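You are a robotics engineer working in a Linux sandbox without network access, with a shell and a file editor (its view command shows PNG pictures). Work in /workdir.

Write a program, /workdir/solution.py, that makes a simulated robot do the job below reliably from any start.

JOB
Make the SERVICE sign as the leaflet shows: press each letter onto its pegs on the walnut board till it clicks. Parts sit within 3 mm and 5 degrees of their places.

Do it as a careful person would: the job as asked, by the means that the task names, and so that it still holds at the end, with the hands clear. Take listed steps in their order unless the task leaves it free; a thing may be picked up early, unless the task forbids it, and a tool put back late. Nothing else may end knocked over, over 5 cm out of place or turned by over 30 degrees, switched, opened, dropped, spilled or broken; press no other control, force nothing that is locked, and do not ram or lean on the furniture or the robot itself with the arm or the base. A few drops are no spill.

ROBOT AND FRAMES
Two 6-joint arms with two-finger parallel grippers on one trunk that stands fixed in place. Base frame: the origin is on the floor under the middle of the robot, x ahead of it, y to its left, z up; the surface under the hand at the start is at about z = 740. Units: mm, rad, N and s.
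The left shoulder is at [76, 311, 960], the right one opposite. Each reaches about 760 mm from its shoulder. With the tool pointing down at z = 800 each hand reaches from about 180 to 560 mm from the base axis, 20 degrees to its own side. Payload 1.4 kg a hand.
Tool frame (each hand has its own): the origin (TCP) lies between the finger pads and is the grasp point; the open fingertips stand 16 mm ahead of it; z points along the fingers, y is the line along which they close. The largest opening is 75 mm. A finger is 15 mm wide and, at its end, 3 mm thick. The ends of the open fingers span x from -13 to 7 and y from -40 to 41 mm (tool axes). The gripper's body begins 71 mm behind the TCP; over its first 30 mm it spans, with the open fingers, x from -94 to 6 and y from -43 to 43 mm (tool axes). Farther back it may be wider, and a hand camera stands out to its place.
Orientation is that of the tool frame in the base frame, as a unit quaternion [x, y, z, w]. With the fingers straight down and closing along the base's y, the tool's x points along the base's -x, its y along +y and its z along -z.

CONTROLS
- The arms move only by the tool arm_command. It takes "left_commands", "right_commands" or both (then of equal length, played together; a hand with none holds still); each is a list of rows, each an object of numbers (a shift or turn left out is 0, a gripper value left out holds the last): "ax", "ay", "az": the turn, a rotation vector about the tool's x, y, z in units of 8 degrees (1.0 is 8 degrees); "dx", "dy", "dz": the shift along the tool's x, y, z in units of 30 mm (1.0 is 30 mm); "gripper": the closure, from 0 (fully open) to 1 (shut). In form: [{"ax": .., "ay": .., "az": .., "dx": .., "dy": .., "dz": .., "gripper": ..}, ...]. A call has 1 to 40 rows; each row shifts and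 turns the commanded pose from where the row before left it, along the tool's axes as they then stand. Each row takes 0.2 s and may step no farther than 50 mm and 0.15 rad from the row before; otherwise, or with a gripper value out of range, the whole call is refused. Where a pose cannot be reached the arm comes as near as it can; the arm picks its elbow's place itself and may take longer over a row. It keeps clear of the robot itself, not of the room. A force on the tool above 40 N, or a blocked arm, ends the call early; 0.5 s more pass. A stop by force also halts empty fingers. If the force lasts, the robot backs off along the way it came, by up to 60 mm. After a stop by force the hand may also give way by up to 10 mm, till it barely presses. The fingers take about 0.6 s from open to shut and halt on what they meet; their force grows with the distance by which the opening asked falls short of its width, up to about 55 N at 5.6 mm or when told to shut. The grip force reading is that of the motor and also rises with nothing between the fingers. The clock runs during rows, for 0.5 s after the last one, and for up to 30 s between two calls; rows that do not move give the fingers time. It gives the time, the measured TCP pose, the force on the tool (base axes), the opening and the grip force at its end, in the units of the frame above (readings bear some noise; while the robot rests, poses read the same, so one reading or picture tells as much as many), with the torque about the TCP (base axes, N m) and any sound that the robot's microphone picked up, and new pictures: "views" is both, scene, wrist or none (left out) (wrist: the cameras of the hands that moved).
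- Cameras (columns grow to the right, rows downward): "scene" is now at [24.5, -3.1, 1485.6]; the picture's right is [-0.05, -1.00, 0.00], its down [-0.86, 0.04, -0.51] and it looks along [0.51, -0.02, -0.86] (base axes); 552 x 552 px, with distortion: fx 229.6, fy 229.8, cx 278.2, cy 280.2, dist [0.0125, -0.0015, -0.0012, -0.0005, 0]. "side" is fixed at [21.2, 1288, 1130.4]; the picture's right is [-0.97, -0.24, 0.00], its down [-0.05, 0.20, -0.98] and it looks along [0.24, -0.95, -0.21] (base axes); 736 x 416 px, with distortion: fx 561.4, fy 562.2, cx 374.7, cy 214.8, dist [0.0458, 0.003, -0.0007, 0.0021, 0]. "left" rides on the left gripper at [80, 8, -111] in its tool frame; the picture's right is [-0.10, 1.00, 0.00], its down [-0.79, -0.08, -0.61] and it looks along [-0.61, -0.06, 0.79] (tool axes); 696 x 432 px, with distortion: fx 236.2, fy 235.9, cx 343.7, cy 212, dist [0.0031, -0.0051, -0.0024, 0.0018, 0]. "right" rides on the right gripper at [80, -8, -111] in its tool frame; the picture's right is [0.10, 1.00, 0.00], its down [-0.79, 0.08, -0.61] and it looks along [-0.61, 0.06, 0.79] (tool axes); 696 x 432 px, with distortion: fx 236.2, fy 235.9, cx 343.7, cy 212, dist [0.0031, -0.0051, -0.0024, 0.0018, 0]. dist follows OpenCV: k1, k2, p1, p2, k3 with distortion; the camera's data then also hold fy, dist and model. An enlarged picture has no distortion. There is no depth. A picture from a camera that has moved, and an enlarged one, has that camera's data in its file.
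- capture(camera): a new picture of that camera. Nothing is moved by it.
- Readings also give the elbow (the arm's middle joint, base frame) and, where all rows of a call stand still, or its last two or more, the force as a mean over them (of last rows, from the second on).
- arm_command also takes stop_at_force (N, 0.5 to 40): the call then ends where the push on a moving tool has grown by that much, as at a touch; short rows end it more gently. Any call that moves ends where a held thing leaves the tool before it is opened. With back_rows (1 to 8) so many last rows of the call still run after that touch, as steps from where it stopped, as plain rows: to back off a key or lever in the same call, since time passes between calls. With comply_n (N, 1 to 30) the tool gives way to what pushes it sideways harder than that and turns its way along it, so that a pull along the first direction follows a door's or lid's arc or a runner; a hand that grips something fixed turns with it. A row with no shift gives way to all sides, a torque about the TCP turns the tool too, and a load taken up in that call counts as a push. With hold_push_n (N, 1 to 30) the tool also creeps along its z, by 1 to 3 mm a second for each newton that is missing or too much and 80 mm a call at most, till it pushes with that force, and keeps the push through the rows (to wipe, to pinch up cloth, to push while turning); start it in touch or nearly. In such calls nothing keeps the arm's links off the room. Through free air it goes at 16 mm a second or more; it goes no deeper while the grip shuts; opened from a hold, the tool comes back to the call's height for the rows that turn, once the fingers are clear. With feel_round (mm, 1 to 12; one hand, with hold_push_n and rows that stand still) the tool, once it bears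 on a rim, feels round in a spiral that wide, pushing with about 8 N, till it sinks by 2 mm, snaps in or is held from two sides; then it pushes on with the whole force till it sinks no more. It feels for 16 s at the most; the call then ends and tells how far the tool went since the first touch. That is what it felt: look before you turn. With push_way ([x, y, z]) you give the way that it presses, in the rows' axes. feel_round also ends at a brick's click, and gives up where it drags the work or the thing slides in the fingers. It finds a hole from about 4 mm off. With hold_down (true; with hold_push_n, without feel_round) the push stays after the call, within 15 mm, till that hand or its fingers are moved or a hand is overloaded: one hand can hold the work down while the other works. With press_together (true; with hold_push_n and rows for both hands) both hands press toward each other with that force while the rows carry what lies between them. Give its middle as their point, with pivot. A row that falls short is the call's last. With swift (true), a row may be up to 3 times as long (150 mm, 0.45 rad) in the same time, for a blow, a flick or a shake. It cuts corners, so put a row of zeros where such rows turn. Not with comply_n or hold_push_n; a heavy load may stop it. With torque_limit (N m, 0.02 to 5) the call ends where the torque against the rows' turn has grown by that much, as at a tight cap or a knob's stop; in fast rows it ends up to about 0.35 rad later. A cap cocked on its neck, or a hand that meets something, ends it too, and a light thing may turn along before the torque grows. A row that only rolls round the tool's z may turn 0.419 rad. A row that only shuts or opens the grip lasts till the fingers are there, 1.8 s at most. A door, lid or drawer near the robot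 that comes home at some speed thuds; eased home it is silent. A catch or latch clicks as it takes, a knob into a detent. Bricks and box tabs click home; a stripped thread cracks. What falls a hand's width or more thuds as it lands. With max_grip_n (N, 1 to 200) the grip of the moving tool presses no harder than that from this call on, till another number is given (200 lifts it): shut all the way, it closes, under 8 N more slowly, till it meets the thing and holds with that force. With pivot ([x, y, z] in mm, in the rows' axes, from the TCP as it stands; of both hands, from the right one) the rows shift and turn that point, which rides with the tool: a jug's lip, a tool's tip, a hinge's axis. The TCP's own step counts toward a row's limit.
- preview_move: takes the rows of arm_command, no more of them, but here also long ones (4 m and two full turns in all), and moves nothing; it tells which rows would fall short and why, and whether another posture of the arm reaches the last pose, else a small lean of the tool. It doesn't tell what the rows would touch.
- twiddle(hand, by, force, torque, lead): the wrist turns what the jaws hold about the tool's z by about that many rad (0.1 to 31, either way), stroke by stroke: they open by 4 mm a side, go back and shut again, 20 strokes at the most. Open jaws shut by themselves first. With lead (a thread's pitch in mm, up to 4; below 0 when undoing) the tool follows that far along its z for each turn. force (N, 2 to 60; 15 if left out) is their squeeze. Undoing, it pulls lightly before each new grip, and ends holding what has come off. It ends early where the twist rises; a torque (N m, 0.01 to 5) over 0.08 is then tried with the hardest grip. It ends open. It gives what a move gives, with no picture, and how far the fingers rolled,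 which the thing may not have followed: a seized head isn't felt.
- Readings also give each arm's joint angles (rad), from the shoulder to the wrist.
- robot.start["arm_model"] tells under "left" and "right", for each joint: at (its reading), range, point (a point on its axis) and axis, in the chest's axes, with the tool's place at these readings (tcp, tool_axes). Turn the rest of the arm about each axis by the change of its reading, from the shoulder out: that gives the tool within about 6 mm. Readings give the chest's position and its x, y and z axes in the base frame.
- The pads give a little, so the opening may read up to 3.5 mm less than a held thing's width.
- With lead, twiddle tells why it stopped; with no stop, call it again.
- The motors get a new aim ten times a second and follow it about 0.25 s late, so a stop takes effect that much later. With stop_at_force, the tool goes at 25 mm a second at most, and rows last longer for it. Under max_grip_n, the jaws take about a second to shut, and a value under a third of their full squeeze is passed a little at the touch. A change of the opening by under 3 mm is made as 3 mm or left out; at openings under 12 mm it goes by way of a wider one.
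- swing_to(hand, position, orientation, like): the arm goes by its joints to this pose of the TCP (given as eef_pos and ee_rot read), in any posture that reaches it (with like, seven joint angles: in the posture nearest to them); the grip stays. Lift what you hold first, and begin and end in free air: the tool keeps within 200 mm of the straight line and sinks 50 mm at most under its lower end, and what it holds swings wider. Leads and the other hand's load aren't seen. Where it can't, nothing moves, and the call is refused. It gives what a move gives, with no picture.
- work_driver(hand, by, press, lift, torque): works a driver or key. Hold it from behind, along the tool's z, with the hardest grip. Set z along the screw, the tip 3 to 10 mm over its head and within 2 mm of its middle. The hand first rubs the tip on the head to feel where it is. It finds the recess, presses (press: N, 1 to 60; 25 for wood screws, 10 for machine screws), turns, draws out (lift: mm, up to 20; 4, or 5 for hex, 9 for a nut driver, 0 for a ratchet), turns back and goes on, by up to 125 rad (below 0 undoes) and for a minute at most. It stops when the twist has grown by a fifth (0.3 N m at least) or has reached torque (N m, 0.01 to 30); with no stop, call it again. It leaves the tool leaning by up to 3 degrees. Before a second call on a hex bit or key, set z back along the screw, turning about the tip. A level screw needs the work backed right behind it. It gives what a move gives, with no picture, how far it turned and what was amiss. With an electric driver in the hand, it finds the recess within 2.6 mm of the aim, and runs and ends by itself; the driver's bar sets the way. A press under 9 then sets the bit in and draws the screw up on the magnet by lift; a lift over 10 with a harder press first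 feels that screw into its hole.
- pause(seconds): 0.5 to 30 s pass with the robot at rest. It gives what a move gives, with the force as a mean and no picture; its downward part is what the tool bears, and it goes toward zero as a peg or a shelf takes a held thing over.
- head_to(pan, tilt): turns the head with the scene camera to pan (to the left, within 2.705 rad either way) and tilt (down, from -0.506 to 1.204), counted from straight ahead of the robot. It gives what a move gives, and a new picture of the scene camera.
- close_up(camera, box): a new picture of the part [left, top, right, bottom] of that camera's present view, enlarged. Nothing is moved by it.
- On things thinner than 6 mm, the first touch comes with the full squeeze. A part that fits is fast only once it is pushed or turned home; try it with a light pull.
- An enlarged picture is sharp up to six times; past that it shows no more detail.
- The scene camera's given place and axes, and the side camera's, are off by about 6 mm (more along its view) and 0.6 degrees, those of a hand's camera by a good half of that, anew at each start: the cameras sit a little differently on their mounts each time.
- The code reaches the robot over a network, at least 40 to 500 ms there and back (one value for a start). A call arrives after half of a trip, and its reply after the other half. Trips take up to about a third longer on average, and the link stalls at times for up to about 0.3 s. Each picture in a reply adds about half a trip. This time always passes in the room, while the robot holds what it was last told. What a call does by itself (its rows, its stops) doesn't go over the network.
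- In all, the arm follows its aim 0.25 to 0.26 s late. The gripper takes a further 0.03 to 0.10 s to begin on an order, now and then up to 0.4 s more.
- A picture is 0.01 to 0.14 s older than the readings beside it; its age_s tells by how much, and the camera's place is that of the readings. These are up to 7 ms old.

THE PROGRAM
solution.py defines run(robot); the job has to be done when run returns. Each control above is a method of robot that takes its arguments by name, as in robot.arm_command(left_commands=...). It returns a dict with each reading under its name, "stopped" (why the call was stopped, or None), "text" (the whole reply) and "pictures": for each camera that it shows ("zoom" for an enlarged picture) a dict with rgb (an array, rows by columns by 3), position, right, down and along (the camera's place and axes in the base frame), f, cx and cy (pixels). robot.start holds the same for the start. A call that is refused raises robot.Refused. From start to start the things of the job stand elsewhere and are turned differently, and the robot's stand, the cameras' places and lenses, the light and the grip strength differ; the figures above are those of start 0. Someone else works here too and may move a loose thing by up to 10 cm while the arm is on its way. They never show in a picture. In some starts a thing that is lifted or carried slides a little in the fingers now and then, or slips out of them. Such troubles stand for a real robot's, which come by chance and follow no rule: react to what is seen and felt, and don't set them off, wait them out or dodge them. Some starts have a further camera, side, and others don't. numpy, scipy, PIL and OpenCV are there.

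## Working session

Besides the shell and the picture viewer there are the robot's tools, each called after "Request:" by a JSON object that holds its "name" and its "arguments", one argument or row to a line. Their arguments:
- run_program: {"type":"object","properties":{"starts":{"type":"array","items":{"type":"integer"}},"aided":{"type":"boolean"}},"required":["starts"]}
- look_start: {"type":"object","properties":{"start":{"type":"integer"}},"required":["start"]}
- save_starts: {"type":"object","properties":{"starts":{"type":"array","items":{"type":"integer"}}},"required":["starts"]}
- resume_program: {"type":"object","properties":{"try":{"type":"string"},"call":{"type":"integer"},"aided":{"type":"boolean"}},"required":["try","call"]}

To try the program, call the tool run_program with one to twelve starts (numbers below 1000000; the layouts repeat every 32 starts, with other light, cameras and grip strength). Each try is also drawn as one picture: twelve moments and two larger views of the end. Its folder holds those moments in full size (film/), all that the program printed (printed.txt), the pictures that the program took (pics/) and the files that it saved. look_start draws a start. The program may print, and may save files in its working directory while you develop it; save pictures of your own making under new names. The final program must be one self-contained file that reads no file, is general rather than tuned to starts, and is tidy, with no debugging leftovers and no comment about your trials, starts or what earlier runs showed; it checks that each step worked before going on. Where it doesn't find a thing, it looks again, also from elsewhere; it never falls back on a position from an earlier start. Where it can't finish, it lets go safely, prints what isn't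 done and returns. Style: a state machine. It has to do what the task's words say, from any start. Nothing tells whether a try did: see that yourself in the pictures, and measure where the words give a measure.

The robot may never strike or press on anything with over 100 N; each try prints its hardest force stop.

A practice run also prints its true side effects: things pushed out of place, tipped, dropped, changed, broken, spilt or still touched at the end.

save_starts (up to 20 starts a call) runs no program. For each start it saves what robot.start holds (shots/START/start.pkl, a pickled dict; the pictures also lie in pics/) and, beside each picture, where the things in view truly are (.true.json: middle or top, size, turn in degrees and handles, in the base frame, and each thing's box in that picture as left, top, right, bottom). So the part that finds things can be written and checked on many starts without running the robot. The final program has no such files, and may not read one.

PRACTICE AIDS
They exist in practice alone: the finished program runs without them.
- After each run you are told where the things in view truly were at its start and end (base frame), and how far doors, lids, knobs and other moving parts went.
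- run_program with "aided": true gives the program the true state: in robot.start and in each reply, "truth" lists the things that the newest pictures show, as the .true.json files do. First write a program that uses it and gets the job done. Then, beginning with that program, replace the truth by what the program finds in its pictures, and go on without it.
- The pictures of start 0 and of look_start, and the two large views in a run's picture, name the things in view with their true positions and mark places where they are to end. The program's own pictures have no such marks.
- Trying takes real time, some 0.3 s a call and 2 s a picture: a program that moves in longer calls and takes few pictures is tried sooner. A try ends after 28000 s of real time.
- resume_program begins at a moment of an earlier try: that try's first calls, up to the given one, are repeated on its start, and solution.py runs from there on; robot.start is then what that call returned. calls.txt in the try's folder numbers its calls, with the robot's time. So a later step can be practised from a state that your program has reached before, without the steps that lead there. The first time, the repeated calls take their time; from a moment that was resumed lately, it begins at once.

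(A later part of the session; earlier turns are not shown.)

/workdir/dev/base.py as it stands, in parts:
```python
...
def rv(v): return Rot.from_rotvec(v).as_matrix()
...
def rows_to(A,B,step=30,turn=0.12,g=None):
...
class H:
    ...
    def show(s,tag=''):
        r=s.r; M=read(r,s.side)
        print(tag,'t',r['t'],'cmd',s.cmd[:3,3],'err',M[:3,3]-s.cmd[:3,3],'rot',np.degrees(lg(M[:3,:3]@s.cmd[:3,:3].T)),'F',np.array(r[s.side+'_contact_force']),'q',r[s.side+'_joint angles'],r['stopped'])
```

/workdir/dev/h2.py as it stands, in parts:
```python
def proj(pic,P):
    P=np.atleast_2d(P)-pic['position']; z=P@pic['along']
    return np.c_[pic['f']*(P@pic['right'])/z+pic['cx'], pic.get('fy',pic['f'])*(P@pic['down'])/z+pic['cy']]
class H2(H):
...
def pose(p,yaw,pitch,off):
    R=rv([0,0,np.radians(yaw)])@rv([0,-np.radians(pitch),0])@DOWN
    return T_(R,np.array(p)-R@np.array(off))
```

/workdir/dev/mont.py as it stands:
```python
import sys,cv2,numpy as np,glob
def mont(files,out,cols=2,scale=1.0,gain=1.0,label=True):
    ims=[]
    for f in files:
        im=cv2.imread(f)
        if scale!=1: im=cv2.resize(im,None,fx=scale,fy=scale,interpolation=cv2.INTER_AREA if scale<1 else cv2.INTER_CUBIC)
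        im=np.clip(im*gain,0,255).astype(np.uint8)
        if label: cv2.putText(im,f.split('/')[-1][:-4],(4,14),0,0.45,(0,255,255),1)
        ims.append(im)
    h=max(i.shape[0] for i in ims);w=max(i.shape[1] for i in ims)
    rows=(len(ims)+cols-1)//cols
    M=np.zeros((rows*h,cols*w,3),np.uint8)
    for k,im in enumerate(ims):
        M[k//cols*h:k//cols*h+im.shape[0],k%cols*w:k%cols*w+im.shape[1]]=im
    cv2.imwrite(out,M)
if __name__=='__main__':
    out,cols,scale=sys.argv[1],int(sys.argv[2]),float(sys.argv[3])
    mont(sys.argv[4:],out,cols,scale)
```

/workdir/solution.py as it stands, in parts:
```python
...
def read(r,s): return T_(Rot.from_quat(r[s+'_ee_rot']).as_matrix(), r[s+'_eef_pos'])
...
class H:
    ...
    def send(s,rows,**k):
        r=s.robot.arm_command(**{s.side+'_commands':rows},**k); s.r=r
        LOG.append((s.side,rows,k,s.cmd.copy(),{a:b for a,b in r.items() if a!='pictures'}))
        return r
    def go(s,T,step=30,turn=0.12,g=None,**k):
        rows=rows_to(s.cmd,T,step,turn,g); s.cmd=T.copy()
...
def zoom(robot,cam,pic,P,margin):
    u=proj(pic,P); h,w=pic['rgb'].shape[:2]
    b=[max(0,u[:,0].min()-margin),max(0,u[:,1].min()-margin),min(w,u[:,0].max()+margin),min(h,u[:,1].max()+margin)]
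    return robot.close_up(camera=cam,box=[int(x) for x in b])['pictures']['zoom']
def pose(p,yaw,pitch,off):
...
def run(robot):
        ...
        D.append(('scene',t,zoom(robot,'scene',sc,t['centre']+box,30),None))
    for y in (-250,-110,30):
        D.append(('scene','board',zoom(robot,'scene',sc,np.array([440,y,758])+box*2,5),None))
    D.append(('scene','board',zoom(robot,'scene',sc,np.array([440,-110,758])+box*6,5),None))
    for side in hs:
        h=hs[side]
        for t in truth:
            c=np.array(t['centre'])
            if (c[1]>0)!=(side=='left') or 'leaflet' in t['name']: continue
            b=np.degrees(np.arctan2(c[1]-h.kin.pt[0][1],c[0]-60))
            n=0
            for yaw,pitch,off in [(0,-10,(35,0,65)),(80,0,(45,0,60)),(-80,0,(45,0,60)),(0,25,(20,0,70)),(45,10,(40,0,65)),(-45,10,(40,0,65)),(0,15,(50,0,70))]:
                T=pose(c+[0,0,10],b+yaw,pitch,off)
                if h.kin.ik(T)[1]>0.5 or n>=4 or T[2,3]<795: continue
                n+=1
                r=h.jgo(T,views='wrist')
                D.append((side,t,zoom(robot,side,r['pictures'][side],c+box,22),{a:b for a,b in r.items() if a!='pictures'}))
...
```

```bash
cd /workdir; cat runs/006_start0/calls.txt | tail -25; python3 dev/mont.py view/a.png 4 0.55 $(ls runs/006_start0/pics/*.png | tail -20); for f in $(ls runs/006_start0/pics/*left.json | tail -3); do cat $f; echo; done
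```

```text
14 8.7 s close_up
15 8.8 s close_up
16 8.8 s close_up
17 12.1 s arm_command
18 12.2 s close_up
19 17.1 s arm_command
20 17.2 s close_up
21 22.4 s arm_command
22 22.5 s close_up
23 31.1 s arm_command
24 31.9 s arm_command
25 32.0 s close_up
26 36.8 s arm_command
27 36.9 s close_up
28 40.1 s arm_command
29 40.2 s close_up
30 43.4 s arm_command
31 43.5 s close_up
32 46.9 s arm_command
33 47.0 s close_up
34 47.8 s arm_command
35 47.9 s close_up
36 51.1 s arm_command
37 51.2 s close_up
38 53.2 s arm_command
{"position": [194.5, 306.7, 931.8], "right": [-0.9411, 0.3371, 0.028], "down": [0.2899, 0.7608, 0.5806], "along": [0.1744, 0.5545, -0.8137], "f": 236.2, "cx": 343.7, "cy": 212.0, "fy": 235.9, "dist": [0.0031, -0.0051, -0.0024, 0.0018, 0], "model": "radial", "age_s": 0.117}
{"position": [295.7, 262.5, 914.5], "right": [-0.786, -0.5978, 0.1577], "down": [-0.257, 0.5479, 0.7961], "along": [-0.5623, 0.5851, -0.5842], "f": 236.2, "cx": 343.7, "cy": 212.0, "fy": 235.9, "dist": [0.0031, -0.0051, -0.0024, 0.0018, 0], "model": "radial", "age_s": 0.124}
{"position": [266.6, 309.7, 952.1], "right": [-0.8364, -0.5314, 0.1341], "down": [-0.2922, 0.6394, 0.7113], "along": [-0.4637, 0.5558, -0.69], "f": 236.2, "cx": 343.7, "cy": 212.0, "fy": 235.9, "dist": [0.0031, -0.0051, -0.0024, 0.0018, 0], "model": "radial", "age_s": 0.132}
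```

View /workdir/view/a.png

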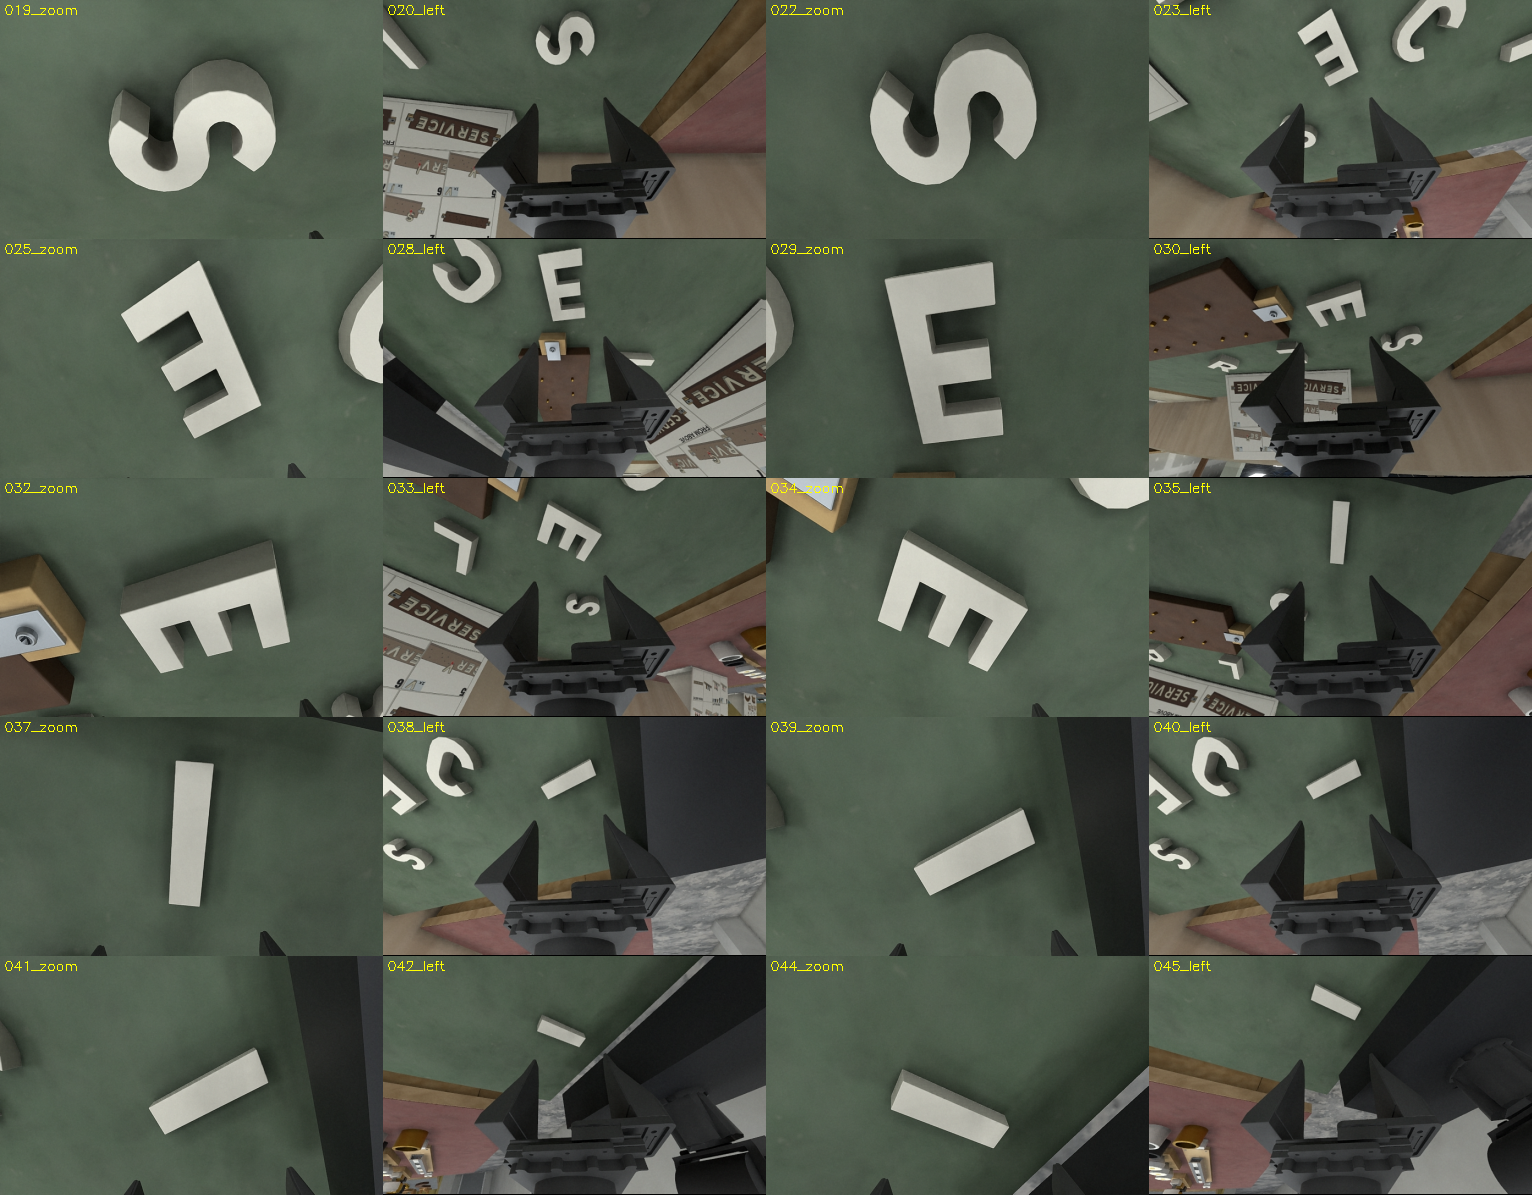

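```bash
cd /workdir; python3 - <<'EOF'
s=open('solution.py').read()
s=s.replace("""        return r
    def go(""","""        import re
        ex=[l for l in r['text'].split('\\n') if not re.match(r'(t:|left_|right_|chest|head|left joints|right joints|pictures)',l)]
        M=read(r,s.side)
        print(s.side,len(rows),r['t'],r['stopped'],ex, M[:3,3], s.cmd[:3,3], r[s.side+'_joint angles'])
        if r['stopped'] or ex: s.cmd=M
        return r
    def go(""")
s=s.replace("""    return robot.close_up(""","""    if b[2]-b[0]<20 or b[3]-b[1]<20: return pic
    return robot.close_up(""")
s=s.replace("if (c[1]>0)!=(side=='left') or 'leaflet' in t['name']: continue","if (c[1]>0)!=(side=='left') or 'leaflet' in t['name']: continue")
open('solution.py','w').write(s)
EOF
```

```text
(no output)
```

Request:
{"name": "run_program", "arguments": {
  "starts": [0],
  "aided": true
}}

```text
start 0: the program ran to its end; ended at 193 s after 93 calls; force stops 1, the hardest at 40 N; side effects: none; picture: runs/007_start0/film.png
truly, at the start (base frame, mm): letter s middle [567.0, 363.0, 749.0], turned -164.0 degrees; letter e middle [455.0, 261.0, 749.0], turned 5.0 degrees; letter r middle [570.0, -74.0, 749.0], turned 17.0 degrees; letter v middle [283.0, -292.0, 749.0], turned -13.0 degrees; letter i middle [214.0, 344.0, 747.0], turned -93.0 degrees; letter c middle [346.0, 279.0, 749.0], turned 119.0 degrees; letter e middle [541.0, -487.0, 749.0], turned 8.0 degrees; letter f middle [412.0, -392.0, 749.0], turned -96.0 degrees; letter l middle [565.0, 130.0, 749.0], turned -95.0 degrees
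truly, at the end (base frame, mm): letter s middle [567.0, 363.0, 749.0], turned -164.0 degrees; letter e middle [489.0, 178.0, 762.0], turned 53.0 degrees; letter r middle [570.0, -74.0, 749.0], turned 17.0 degrees; letter v middle [283.0, -292.0, 749.0], turned -13.0 degrees; letter i middle [214.0, 344.0, 747.0], turned -93.0 degrees; letter c middle [330.0, 257.0, 749.0], turned 129.0 degrees; letter e middle [541.0, -487.0, 749.0], turned 8.0 degrees; letter f middle [412.0, -392.0, 749.0], turned -96.0 degrees
571, 1.026]
right 19 123.8 None ['stops so far: 1, the hardest at 40 N'] [ 272.5 -293.6  831.2] [ 271.55 -292.42  830.89] [0.028, -0.288, 0.0, 2.714, 0.281, 1.571, 0.01]
right 24 129.3 None ['stops so far: 1, the hardest at 40 N'] [ 532.7 -477.4  832.5] [ 530.32 -482.85  830.89] [-0.358, 0.766, 0.0, 1.372, 0.56, 1.571, -0.003]
right 14 132.9 None ['stops so far: 1, the hardest at 40 N'] [ 457.2 -407.1  817.4] [ 456.27 -403.56  816.93] [-0.264, 1.035, 0.0, 0.967, 1.307, 1.571, 0.0]
right 21 137.8 None ['stops so far: 1, the hardest at 40 N'] [ 428.9 -349.   817.6] [ 430.76 -351.09  819.  ] [-0.026, 0.599, 0.0, 1.709, 0.846, 1.567, -1.155]
right 40 146.5 None ['stops so far: 1, the hardest at 40 N'] [ 411.3 -435.3  819. ] [ 408.37 -436.85  819.  ] [-0.475, 0.599, 0.0, 1.702, 0.836, 1.569, 1.152]
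right 21 151.4 None ['stops so far: 1, the hardest at 40 N'] [ 400.4 -390.9  829.7] [ 400.91 -389.11  830.89] [-0.26, 0.262, 0.0, 2.18, 0.269, 1.576, 0.01]
right 19 155.9 None ['stops so far: 1, the hardest at 40 N'] [ 484.6 -249.1  830.3] [ 485. -250.  828.] [0.108, 0.874, 0.0, 1.168, 1.086, 1.569, 0.101]
right 14 159.4 None ['stops so far: 1, the hardest at 40 N'] [ 455.  -234.2  847.3] [ 454.17 -233.11  850.27] [0.211, 0.66, 0.0, 1.468, 0.958, 1.52, -0.651]
right 15 163.1 None ['stops so far: 1, the hardest at 40 N'] [ 433.4 -247.2  832. ] [ 434.85 -250.    830.62] [0.143, 0.393, 0.0, 1.963, 0.44, 1.611, 0.122]
right 18 167.4 None ['stops so far: 1, the hardest at 40 N'] [ 484.8 -162.9  829.6] [ 485. -160.  828.] [0.288, 0.958, 0.0, 1.016, 1.154, 1.58, 0.288]
right 14 170.9 None ['stops so far: 1, the hardest at 40 N'] [ 456.3 -143.3  847.2] [ 454.17 -143.11  850.27] [0.407, 0.771, 0.0, 1.276, 1.028, 1.532, -0.454]
right 15 174.6 None ['stops so far: 1, the hardest at 40 N'] [ 433.  -156.   831.6] [ 434.85 -160.    830.62] [0.379, 0.478, 0.0, 1.834, 0.508, 1.688, 0.347]
right 25 180.3 None ['stops so far: 1, the hardest at 40 N'] [487.7 -74.9 831.3] [485. -70. 828.] [0.447, 1.215, 0.0, 0.517, 1.395, 1.578, 0.449]
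right 14 183.8 None ['stops so far: 1, the hardest at 40 N'] [452.8 -52.2 846.4] [454.17 -53.11 850.27] [0.581, 0.979, 0.0, 0.904, 1.192, 1.546, -0.279]
right 15 187.5 None ['stops so far: 1, the hardest at 40 N'] [434.2 -67.4 831.6] [434.85 -70.   830.62] [0.572, 0.625, 0.0, 1.597, 0.623, 1.747, 0.534]
right 22 192.6 None ['stops so far: 1, the hardest at 40 N'] [ 269.9 -470.8  945.7] [ 270. -470.  950.] [-0.675, 0.159, 0.0, 1.787, 1.185, 1.564, -0.068]
```

```bash
cd /workdir; cut -c1-420 runs/007_start0/printed.txt | head -34
```

```text
left 10 2.6 None [] [269.5 469.3 949.9] [270. 470. 950.] [-0.668, 0.162, 0.0, 1.77, 1.21, 1.571, -0.072]
right 22 7.6 None [] [ 268.4 -469.7  949.8] [ 270. -470.  950.] [-0.672, 0.161, 0.0, 1.772, 1.21, 1.574, -0.068]
left 13 12.1 None [] [553.5 363.3 834.6] [555.63 361.58 830.89] [-0.127, 0.738, 0.0, 1.414, 0.552, 1.571, -0.005]
left 21 17.1 None [] [597.1 367.2 839.4] [596.95 366.73 839.56] [-0.124, 1.288, 0.0, 0.326, 1.262, 1.573, 0.0]
left 23 22.4 None [] [465.6 305.9 817.2] [467.12 304.34 819.  ] [-0.115, 0.71, 0.0, 1.52, 0.922, 1.571, 1.183]
left 40 31.1 None [] [458.9 220.2 819.8] [458.43 216.13 819.  ] [0.293, 0.709, 0.0, 1.51, 0.92, 1.569, -1.121]
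left 1 31.9 None [] [460.  216.4 819.8] [458.43 216.13 819.  ] [0.305, 0.71, 0.0, 1.508, 0.925, 1.569, -1.178]
left 21 36.8 None [] [443.  261.  828.1] [443.6  262.12 830.89] [0.101, 0.372, 0.0, 2.03, 0.311, 1.571, -0.002]
left 13 40.1 None [] [475.5 277.2 830.9] [476.73 278.83 829.96] [0.03, 0.663, 0.0, 1.522, 0.826, 1.681, 0.71]
left 13 43.4 None [] [257.4 354.4 814.9] [257.99 356.6  814.93] [-0.269, 0.323, 0.0, 2.215, 0.789, 1.574, 0.016]
left 17 46.9 None ["left hand out of reach, approached as far as the arm can: row 14 (row 14: the arm would meet the robot's body; short by 2.0 mm and 0.087 rad)"] [217.8 379.2 818.4] [209.31 388.76 817.  ] [-0.627, 0.045, 0.0, 2.491, 0.66, 1.573, 0.705]
left 29 49.4 None ["left hand out of reach, approached as far as the arm can: row 9 (row 9: the arm would meet the robot's body; short by 2.0 mm and 0.052 rad)"] [213.3 352.8 818.1] [233.71 303.55 817.  ] [-0.396, 0.012, 0.0, 2.524, 0.637, 1.571, 0.237]
left 13 52.7 None [] [213.  352.3 818.1] [202.99 340.85 828.89] [-0.394, 0.01, 0.0, 2.524, 0.637, 1.571, 0.239]
left 25 58.4 None [] [381.8 358.4 761.7] [391.63 275.67 816.93] [-0.232, 1.326, 0.0, 0.892, 1.583, 1.471, 0.017]
left 20 63.1 None [] [362.  350.7 764.9] [357.02 322.63 819.  ] [-0.412, 0.894, 0.0, 1.634, 1.089, 1.36, 1.182]
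left 39 71.6 None [] [346.1 312.6 775.2] [350.56 234.23 819.  ] [-0.016, 0.864, 0.0, 1.593, 1.192, 1.386, -1.121]
left 20 76.3 None [] [349.5 332.7 768.8] [334.57 279.84 830.89] [-0.211, 0.541, 0.0, 2.061, 0.538, 1.422, 0.096]
left 22 81.0 stopped in row 20 (left hand): the force on the tool passed its limit at 40 N (the readings are from after the stop); the commanded pose is now the measured one ["left hand out of reach, approached as far as the arm can: row 19 (row 19: the arm can't take that pose from this posture; short by 4.0 mm and 0.0 rad)", 'stops so far: 1, the hardest at 40 N', 'stopped in row 20 (left hand): the force on the to
left 16 84.9 None ['stops so far: 1, the hardest at 40 N'] [436.7 -48.6 828. ] [434.85 -50.   830.62] [0.77, 0.929, 0.0, 1.072, 0.866, 1.813, 0.731]
left 18 89.2 None ['stops so far: 1, the hardest at 40 N'] [453.6  18.8 852.9] [454.17  23.11 850.27] [0.635, 1.054, 0.0, 0.733, 1.251, 1.553, -0.232]
left 15 93.0 None ['stops so far: 1, the hardest at 40 N'] [434.1  41.6 830.3] [434.85  40.   830.62] [0.621, 0.693, 0.0, 1.484, 0.691, 1.763, 0.586]
left 23 98.4 None ['stops so far: 1, the hardest at 40 N'] [266.5 470.8 948. ] [270. 470. 950.] [-0.684, 0.147, 0.0, 1.792, 1.189, 1.564, -0.075]
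right 20 103.0 None ['stops so far: 1, the hardest at 40 N'] [556.6 -82.9 831. ] [559.53 -78.64 830.89] [0.412, 0.946, 0.0, 1.049, 0.716, 1.573, 0.002]
right 16 106.9 None ['stops so far: 1, the hardest at 40 N'] [ 335.3 -286.8  812.3] [ 328.73 -290.34  816.93] [0.047, 0.532, 0.0, 1.895, 0.885, 1.571, 0.003]
right 19 111.4 None ['stops so far: 1, the hardest at 40 N'] [ 285.4 -249.4  821.2] [ 289.2  -247.43  819.  ] [0.384, 0.138, 0.0, 2.36, 0.648, 1.571, -1.028]
right 36 119.3 None ['stops so far: 1, the hardest at 40 N'] [ 293.3 -335.1  817.8] [ 292.42 -336.    819.  ] [-0.309, 0.161, 0.0, 2.351, 0.628, 1.571, 1.026]
right 19 123.8 None ['stops so far: 1, the hardest at 40 N'] [ 272.5 -293.6  831.2] [ 271.55 -292.42  830.89] [0.028, -0.288, 0.0, 2.714, 0.281, 1.571, 0.01]
right 24 129.3 None ['stops so far: 1, the hardest at 40 N'] [ 532.7 -477.4  832.5] [ 530.32 -482.85  830.89] [-0.358, 0.766, 0.0, 1.372, 0.56, 1.571, -0.003]
right 14 132.9 None ['stops so far: 1, the hardest at 40 N'] [ 457.2 -407.1  817.4] [ 456.27 -403.56  816.93] [-0.264, 1.035, 0.0, 0.967, 1.307, 1.571, 0.0]
right 21 137.8 None ['stops so far: 1, the hardest at 40 N'] [ 428.9 -349.   817.6] [ 430.76 -351.09  819.  ] [-0.026, 0.599, 0.0, 1.709, 0.846, 1.567, -1.155]
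right 40 146.5 None ['stops so far: 1, the hardest at 40 N'] [ 411.3 -435.3  819. ] [ 408.37 -436.85  819.  ] [-0.475, 0.599, 0.0, 1.702, 0.836, 1.569, 1.152]
right 21 151.4 None ['stops so far: 1, the hardest at 40 N'] [ 400.4 -390.9  829.7] [ 400.91 -389.11  830.89] [-0.26, 0.262, 0.0, 2.18, 0.269, 1.576, 0.01]
right 19 155.9 None ['stops so far: 1, the hardest at 40 N'] [ 484.6 -249.1  830.3] [ 485. -250.  828.] [0.108, 0.874, 0.0, 1.168, 1.086, 1.569, 0.101]
right 14 159.4 None ['stops so far: 1, the hardest at 40 N'] [ 455.  -234.2  847.3] [ 454.17 -233.11  850.27] [0.211, 0.66, 0.0, 1.468, 0.958, 1.52, -0.651]
```

View /workdir/runs/007_start0/film.png

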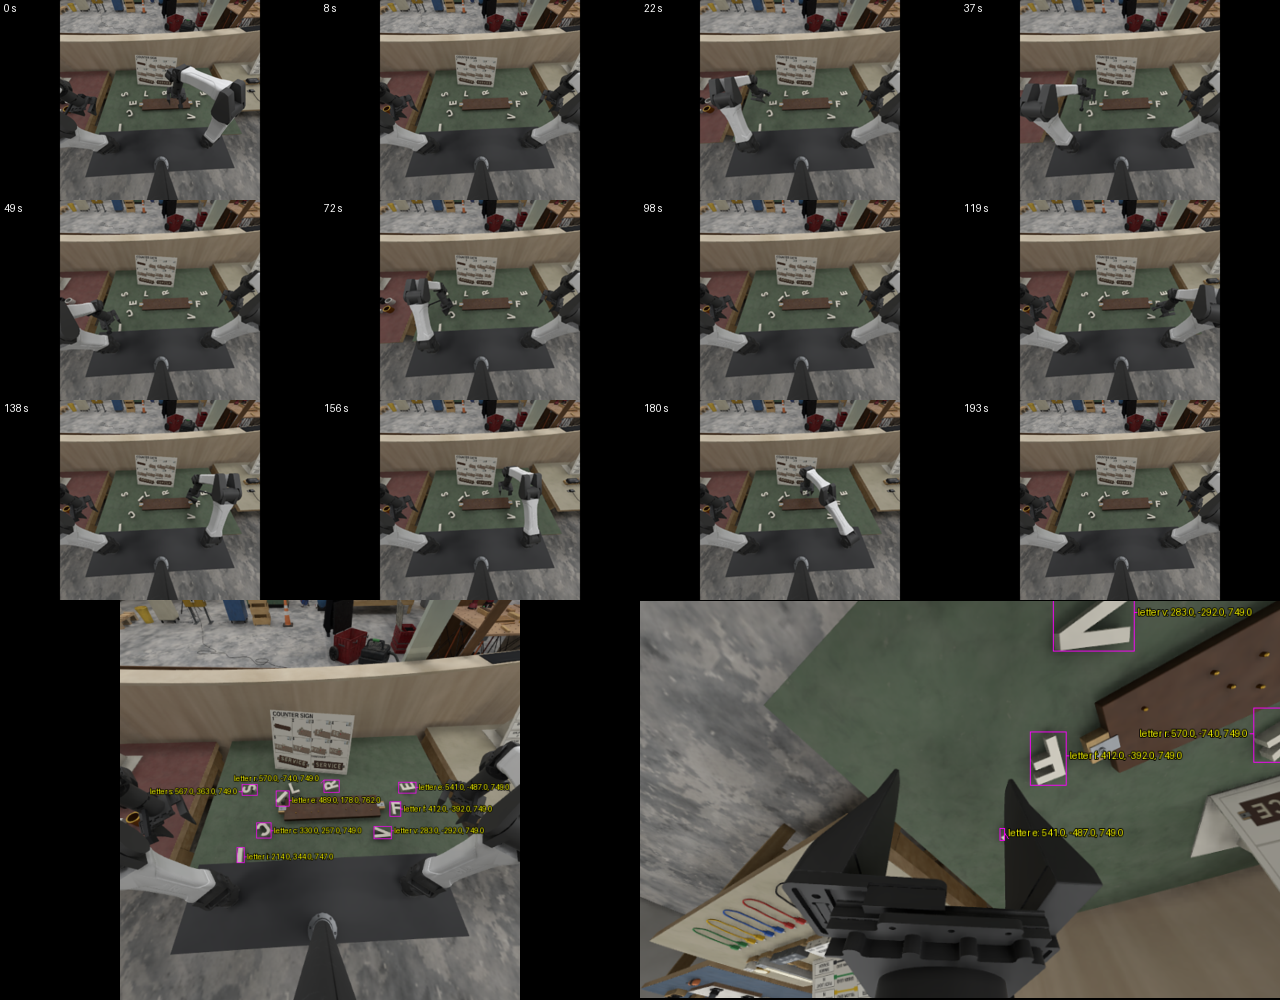

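```bash
cd /workdir; sed -n 28,40p runs/007_start0/calls.txt; cp runs/007_start0/data.pkl data0.pkl; cat dev/base.py dev/kin.py dev/h2.py > solution.py; cat >> solution.py <<'EOF'
def run(robot):
    print(robot.start['text'], list(robot.start))
    h=H2(robot,'left')
    c=np.array([214.,344,747]); b=np.degrees(np.arctan2(44,154))
    T=pose(c+[0,0,10],b,25,(20,0,70))
    rows=rows_to(h.cmd,T,10,0.05)
    print(robot.preview_move(left_commands=rows))
    r=h.go(T,10,0.05); print(r['text']); h.show()
    T=read(r,'left'); h.cmd=T.copy(); T[0,3]+=50; T[2,3]+=20
    r=h.go(T,10,0.05); print(r['text']); h.show()
EOF
```

```text
28 40.1 s arm_command
29 40.2 s close_up
30 43.4 s arm_command
31 43.5 s close_up
32 46.9 s arm_command
33 47.0 s close_up
34 49.4 s arm_command
35 49.5 s close_up
36 52.7 s arm_command
37 52.8 s close_up
38 58.4 s arm_command
39 58.5 s close_up
40 63.1 s arm_command
```

Request:
{"name": "resume_program", "arguments": {
  "try": "007_start0",
  "call": 35
}}

```text
start 0: the program ran to its end; ended at 54 s after 3 calls; force stops 0; side effects: none; picture: runs/008_start0/film.png
truly, at the start (base frame, mm): letter s middle [567.0, 363.0, 749.0], turned -164.0 degrees; letter e middle [455.0, 261.0, 749.0], turned 5.0 degrees; letter r middle [570.0, -74.0, 749.0], turned 17.0 degrees; letter v middle [283.0, -292.0, 749.0], turned -13.0 degrees; letter i middle [214.0, 344.0, 747.0], turned -93.0 degrees; letter c middle [346.0, 279.0, 749.0], turned 119.0 degrees; letter e middle [541.0, -487.0, 749.0], turned 8.0 degrees; letter f middle [412.0, -392.0, 749.0], turned -96.0 degrees; letter l middle [565.0, 130.0, 749.0], turned -95.0 degrees
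truly, at the end (base frame, mm): letter s middle [567.0, 363.0, 749.0], turned -164.0 degrees; letter e middle [455.0, 261.0, 749.0], turned 5.0 degrees; letter r middle [570.0, -74.0, 749.0], turned 17.0 degrees; letter v middle [283.0, -292.0, 749.0], turned -13.0 degrees; letter i middle [214.0, 344.0, 747.0], turned -93.0 degrees; letter c middle [346.0, 279.0, 749.0], turned 119.0 degrees; letter e middle [541.0, -487.0, 749.0], turned 8.0 degrees; letter f middle [412.0, -392.0, 749.0], turned -96.0 degrees; letter l middle [565.0, 130.0, 749.0], turned -95.0 degrees
2.36 times; it has an f, cx and cy of its own ['stopped', 'text', 't', 'left_eef_pos', 'left_ee_rot', 'left_contact_force', 'left_torque', 'left_opening', 'left_grasp_force', 'left_joint angles', 'left_elbow', 'right_eef_pos', 'right_ee_rot', 'right_contact_force', 'right_torque', 'right_opening', 'right_grasp_force', 'right_joint angles', 'right_elbow', 'chest position', 'chest axes', 'head pan, tilt', '2.36 times; it has an f, cx and cy of its own', 'pictures', 'arm_model']
{'stopped': None, 'text': 'every row is in reach', 'every row is in reach': '', 'pictures': {}}
t: 52.6
left_eef_pos: [213.1, 352.4, 817.9]
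left_ee_rot: [-0.312, 0.95, -0.001, -0.016]
left_contact_force: [-0.7, 0.3, -0.8]
left_torque: [0.02, -0.06, -0.02]
left_opening: 74.9
left_grasp_force: 0.0
left_joint angles: [-0.394, 0.01, 0.0, 2.524, 0.637, 1.571, 0.239]
left_elbow: [81.0, 308.8, 1224.0]
right_eef_pos: [267.8, -470.3, 949.9]
right_ee_rot: [0.298, 0.954, -0.002, -0.001]
right_contact_force: [0.6, 1.1, 0.0]
right_torque: [0.01, 0.02, 0.0]
right_opening: 74.9
right_grasp_force: 0.0
right_joint angles: [-0.674, 0.161, 0.0, 1.772, 1.21, 1.574, -0.07]
right_elbow: [109.0, -339.1, 1221.1]
left joints allow a turn about the tool's z of: [0.0, -0.349]
chest position: [0.0, -0.1, 960.1]
chest axes: [[1.0, 0.0, 0.0], [0.0, 1.0, 0.0], [0.0, 0.0, 1.0]]
head pan, tilt: [-0.045, 1.031]
 t 52.6 cmd [202.98 340.85 828.89] err [ 10.12  11.55 -10.99] rot [-11.45  24.37  20.14] F [-0.7  0.3 -0.8] q [-0.394, 0.01, 0.0, 2.524, 0.637, 1.571, 0.239] None
t: 54.4
left_eef_pos: [262.3, 352.8, 838.6]
left_ee_rot: [-0.309, 0.951, -0.001, -0.012]
left_contact_force: [-1.2, -0.2, -0.4]
left_torque: [-0.01, -0.02, 0.05]
left_opening: 74.9
left_grasp_force: 0.1
left_joint angles: [-0.321, 0.112, 0.0, 2.309, 0.744, 1.569, 0.307]
left_elbow: [106.7, 315.9, 1222.1]
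right_eef_pos: [267.8, -470.4, 949.9]
right_ee_rot: [0.298, 0.954, -0.002, -0.001]
right_contact_force: [0.2, -0.2, 0.6]
right_torque: [0.04, 0.02, -0.03]
right_opening: 74.9
right_grasp_force: 0.0
right_joint angles: [-0.674, 0.161, 0.0, 1.772, 1.21, 1.574, -0.07]
right_elbow: [109.0, -339.1, 1221.1]
left joints allow a turn about the tool's z of: [2.618, -1.745]
chest position: [0.0, -0.1, 960.1]
chest axes: [[1.0, 0.0, 0.0], [0.0, 1.0, 0.0], [0.0, 0.0, 1.0]]
head pan, tilt: [-0.045, 1.031]
 t 54.4 cmd [263.1 352.4 837.9] err [-0.8  0.4  0.7] rot [ 0.14 -0.44 -0.36] F [-1.2 -0.2 -0.4] q [-0.321, 0.112, 0.0, 2.309, 0.744, 1.569, 0.307] None
```

```bash
cd /workdir; cat > /tmp/t.py <<'EOF'
exec(open('dev/base.py').read())
D=pickle.load(open('data0.pkl','rb'))
import os; os.makedirs('d0',exist_ok=True)
for i,(cam,t,p,r) in enumerate(D):
    n=t if isinstance(t,str) else t['name'][-1]
    print(i,cam,n,round(p['f']),end=' | ')
    cv2.imwrite(f'd0/{i:02d}_{cam}_{n}.png',p['rgb'][...,::-1])
EOF
python3 /tmp/t.py; python3 dev/mont.py view/a.png 5 0.55 d0/*scene*; python3 dev/mont.py view/b.png 5 0.44 d0/*left_?.png d0/*right_?.png
```

```text
0 scene s 1485 | 1 scene e 1498 | 2 scene r 1527 | 3 scene v 1398 | 4 scene i 1375 | 5 scene c 1450 | 6 scene e 1466 | 7 scene f 1433 | 8 scene l 1530 | 9 scene board 1984 | 10 scene board 2111 | 11 scene board 2149 | 12 scene board 738 | 13 left s 767 | 14 left s 667 | 15 left e 549 | 16 left e 590 | 17 left e 672 | 18 left e 549 | 19 left i 547 | 20 left i 513 | 21 left i 558 | 22 left i 558 | 23 left c 535 | 24 left c 577 | 25 left c 569 | 26 left c 512 | 27 left l 608 | 28 left board 236 | 29 left board 623 | 30 left board 236 | 31 left board 541 | 32 left board 236 | 33 left board 634 | 34 right r 619 | 35 right v 553 | 36 right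 v 581 | 37 right v 547 | 38 right v 700 | 39 right e 659 | 40 right f 541 | 41 right f 555 | 42 right f 577 | 43 right f 700 | 44 right board 236 | 45 right board 577 | 46 right board 236 | 47 right board 519 | 48 right board 236 | 49 right board 631 | 50 right board 236 | 51 right board 574 | 52 right board 236 | 53 right board 521 | 54 right board 236 | 55 right board 634 | 56 right board 236 | 57 right board 590 | 58 right board 236 | 59 right board 516 | 60 right board 236 | 61 right board 631 | 
```

View /workdir/view/a.png

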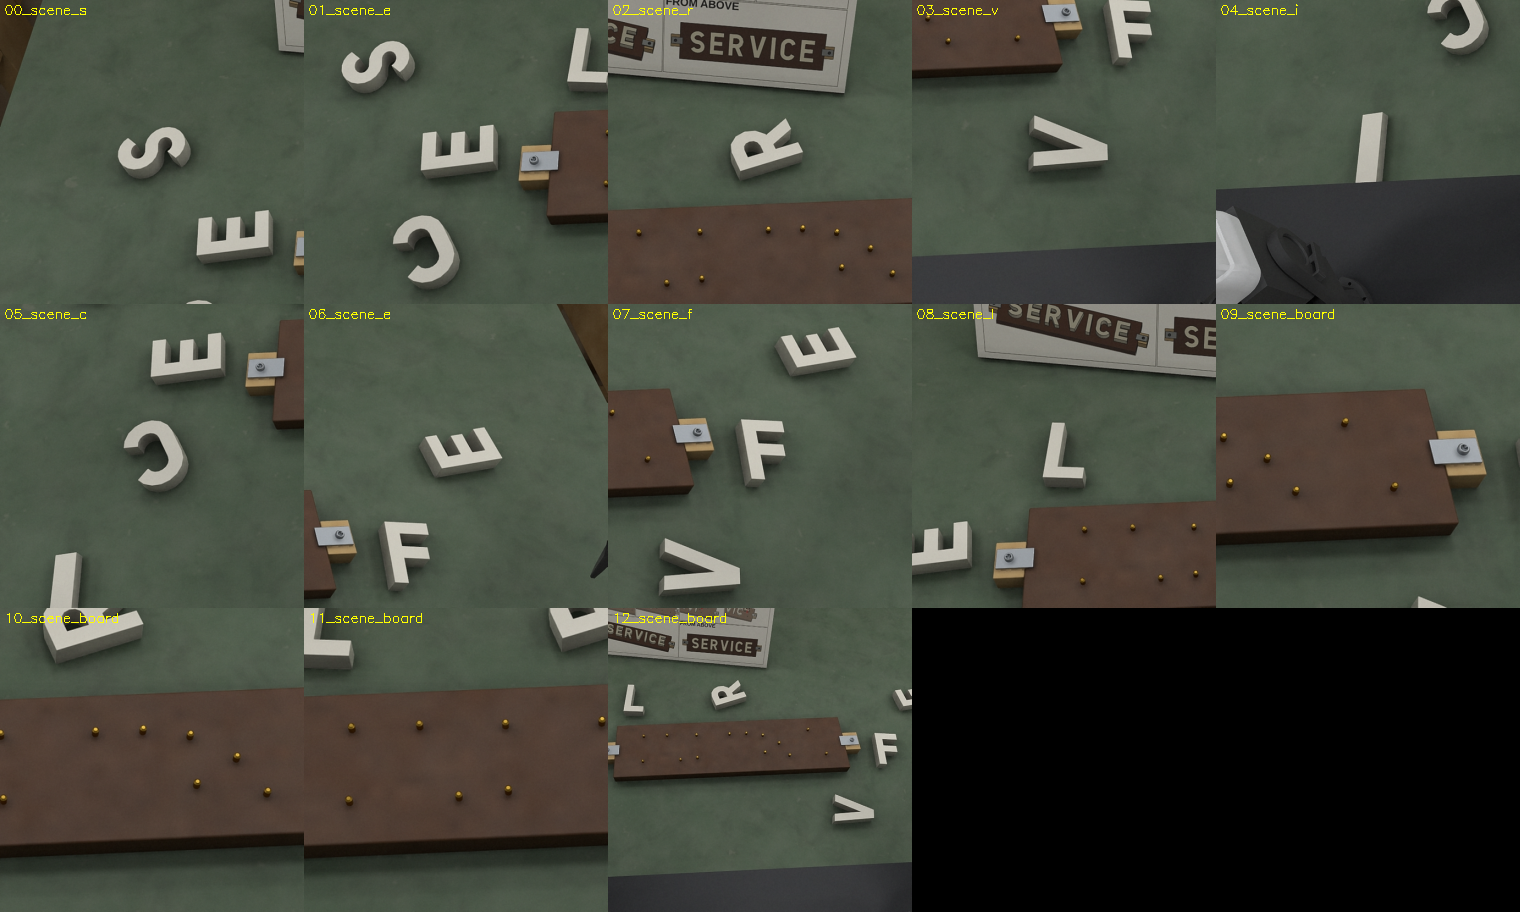

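View /workdir/view/b.png

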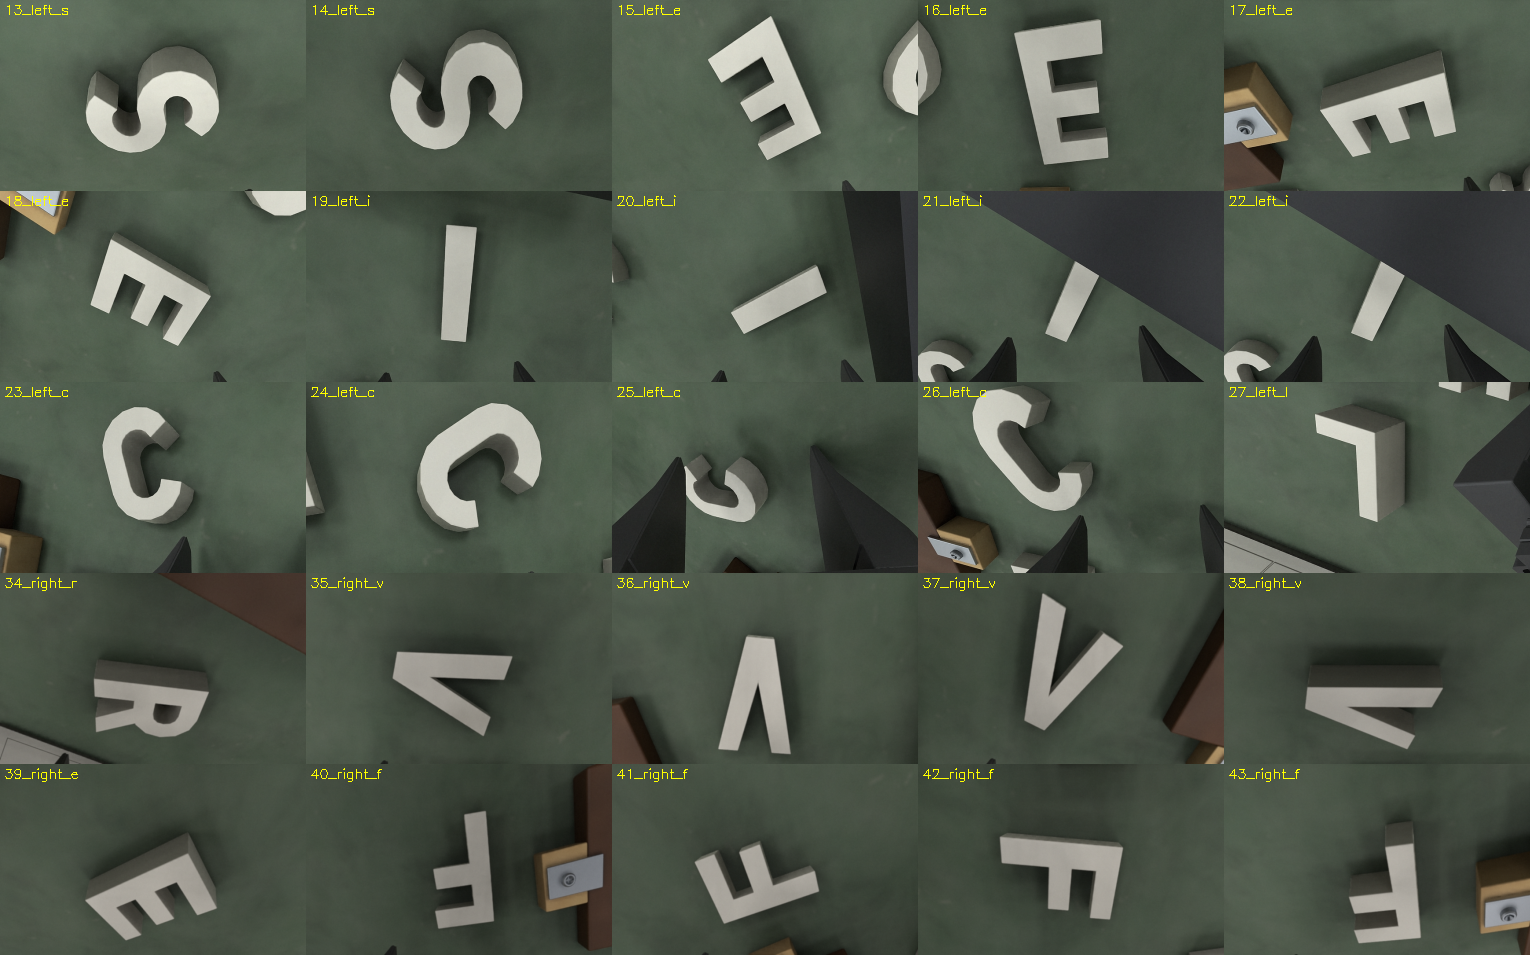

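```bash
cd /workdir; cat > /tmp/t.py <<'EOF'
exec(open('dev/base.py').read()); exec(open('dev/h2.py').read())
D=pickle.load(open('data0.pkl','rb'))
out=[]
S=5
for i,(cam,t,p,r) in enumerate(D[:9]):
    a=np.radians(t['yaw']); R=rv([0,0,a])
    X,Y=np.meshgrid(np.arange(-40,40,1/S),np.arange(50,-50,-1/S))
    P=np.c_[X.ravel(),Y.ravel(),0*X.ravel()]@R.T+[t['centre'][0],t['centre'][1],759]
    u=proj(p,P).astype(np.float32)
    im=cv2.remap(p['rgb'][...,::-1],u[:,0].reshape(X.shape),u[:,1].reshape(X.shape),cv2.INTER_CUBIC)
    out.append(im)
out=[out[k] for k in (0,1,2,3,5,6,7,8)]
cv2.imwrite('view/a.png',np.vstack([np.hstack(out[:4]),np.hstack(out[4:])]))
p=D[12][2]
X,Y=np.meshgrid(np.arange(160,-380,-1/3),np.arange(540,340,-1/3))
P=np.c_[Y.ravel(),X.ravel(),0*X.ravel()+758]
u=proj(p,P).astype(np.float32)
cv2.imwrite('view/b.png',cv2.remap(p['rgb'][...,::-1],u[:,0].reshape(X.shape),u[:,1].reshape(X.shape),cv2.INTER_CUBIC))
EOF
python3 /tmp/t.py
```

```text
(no output)
```

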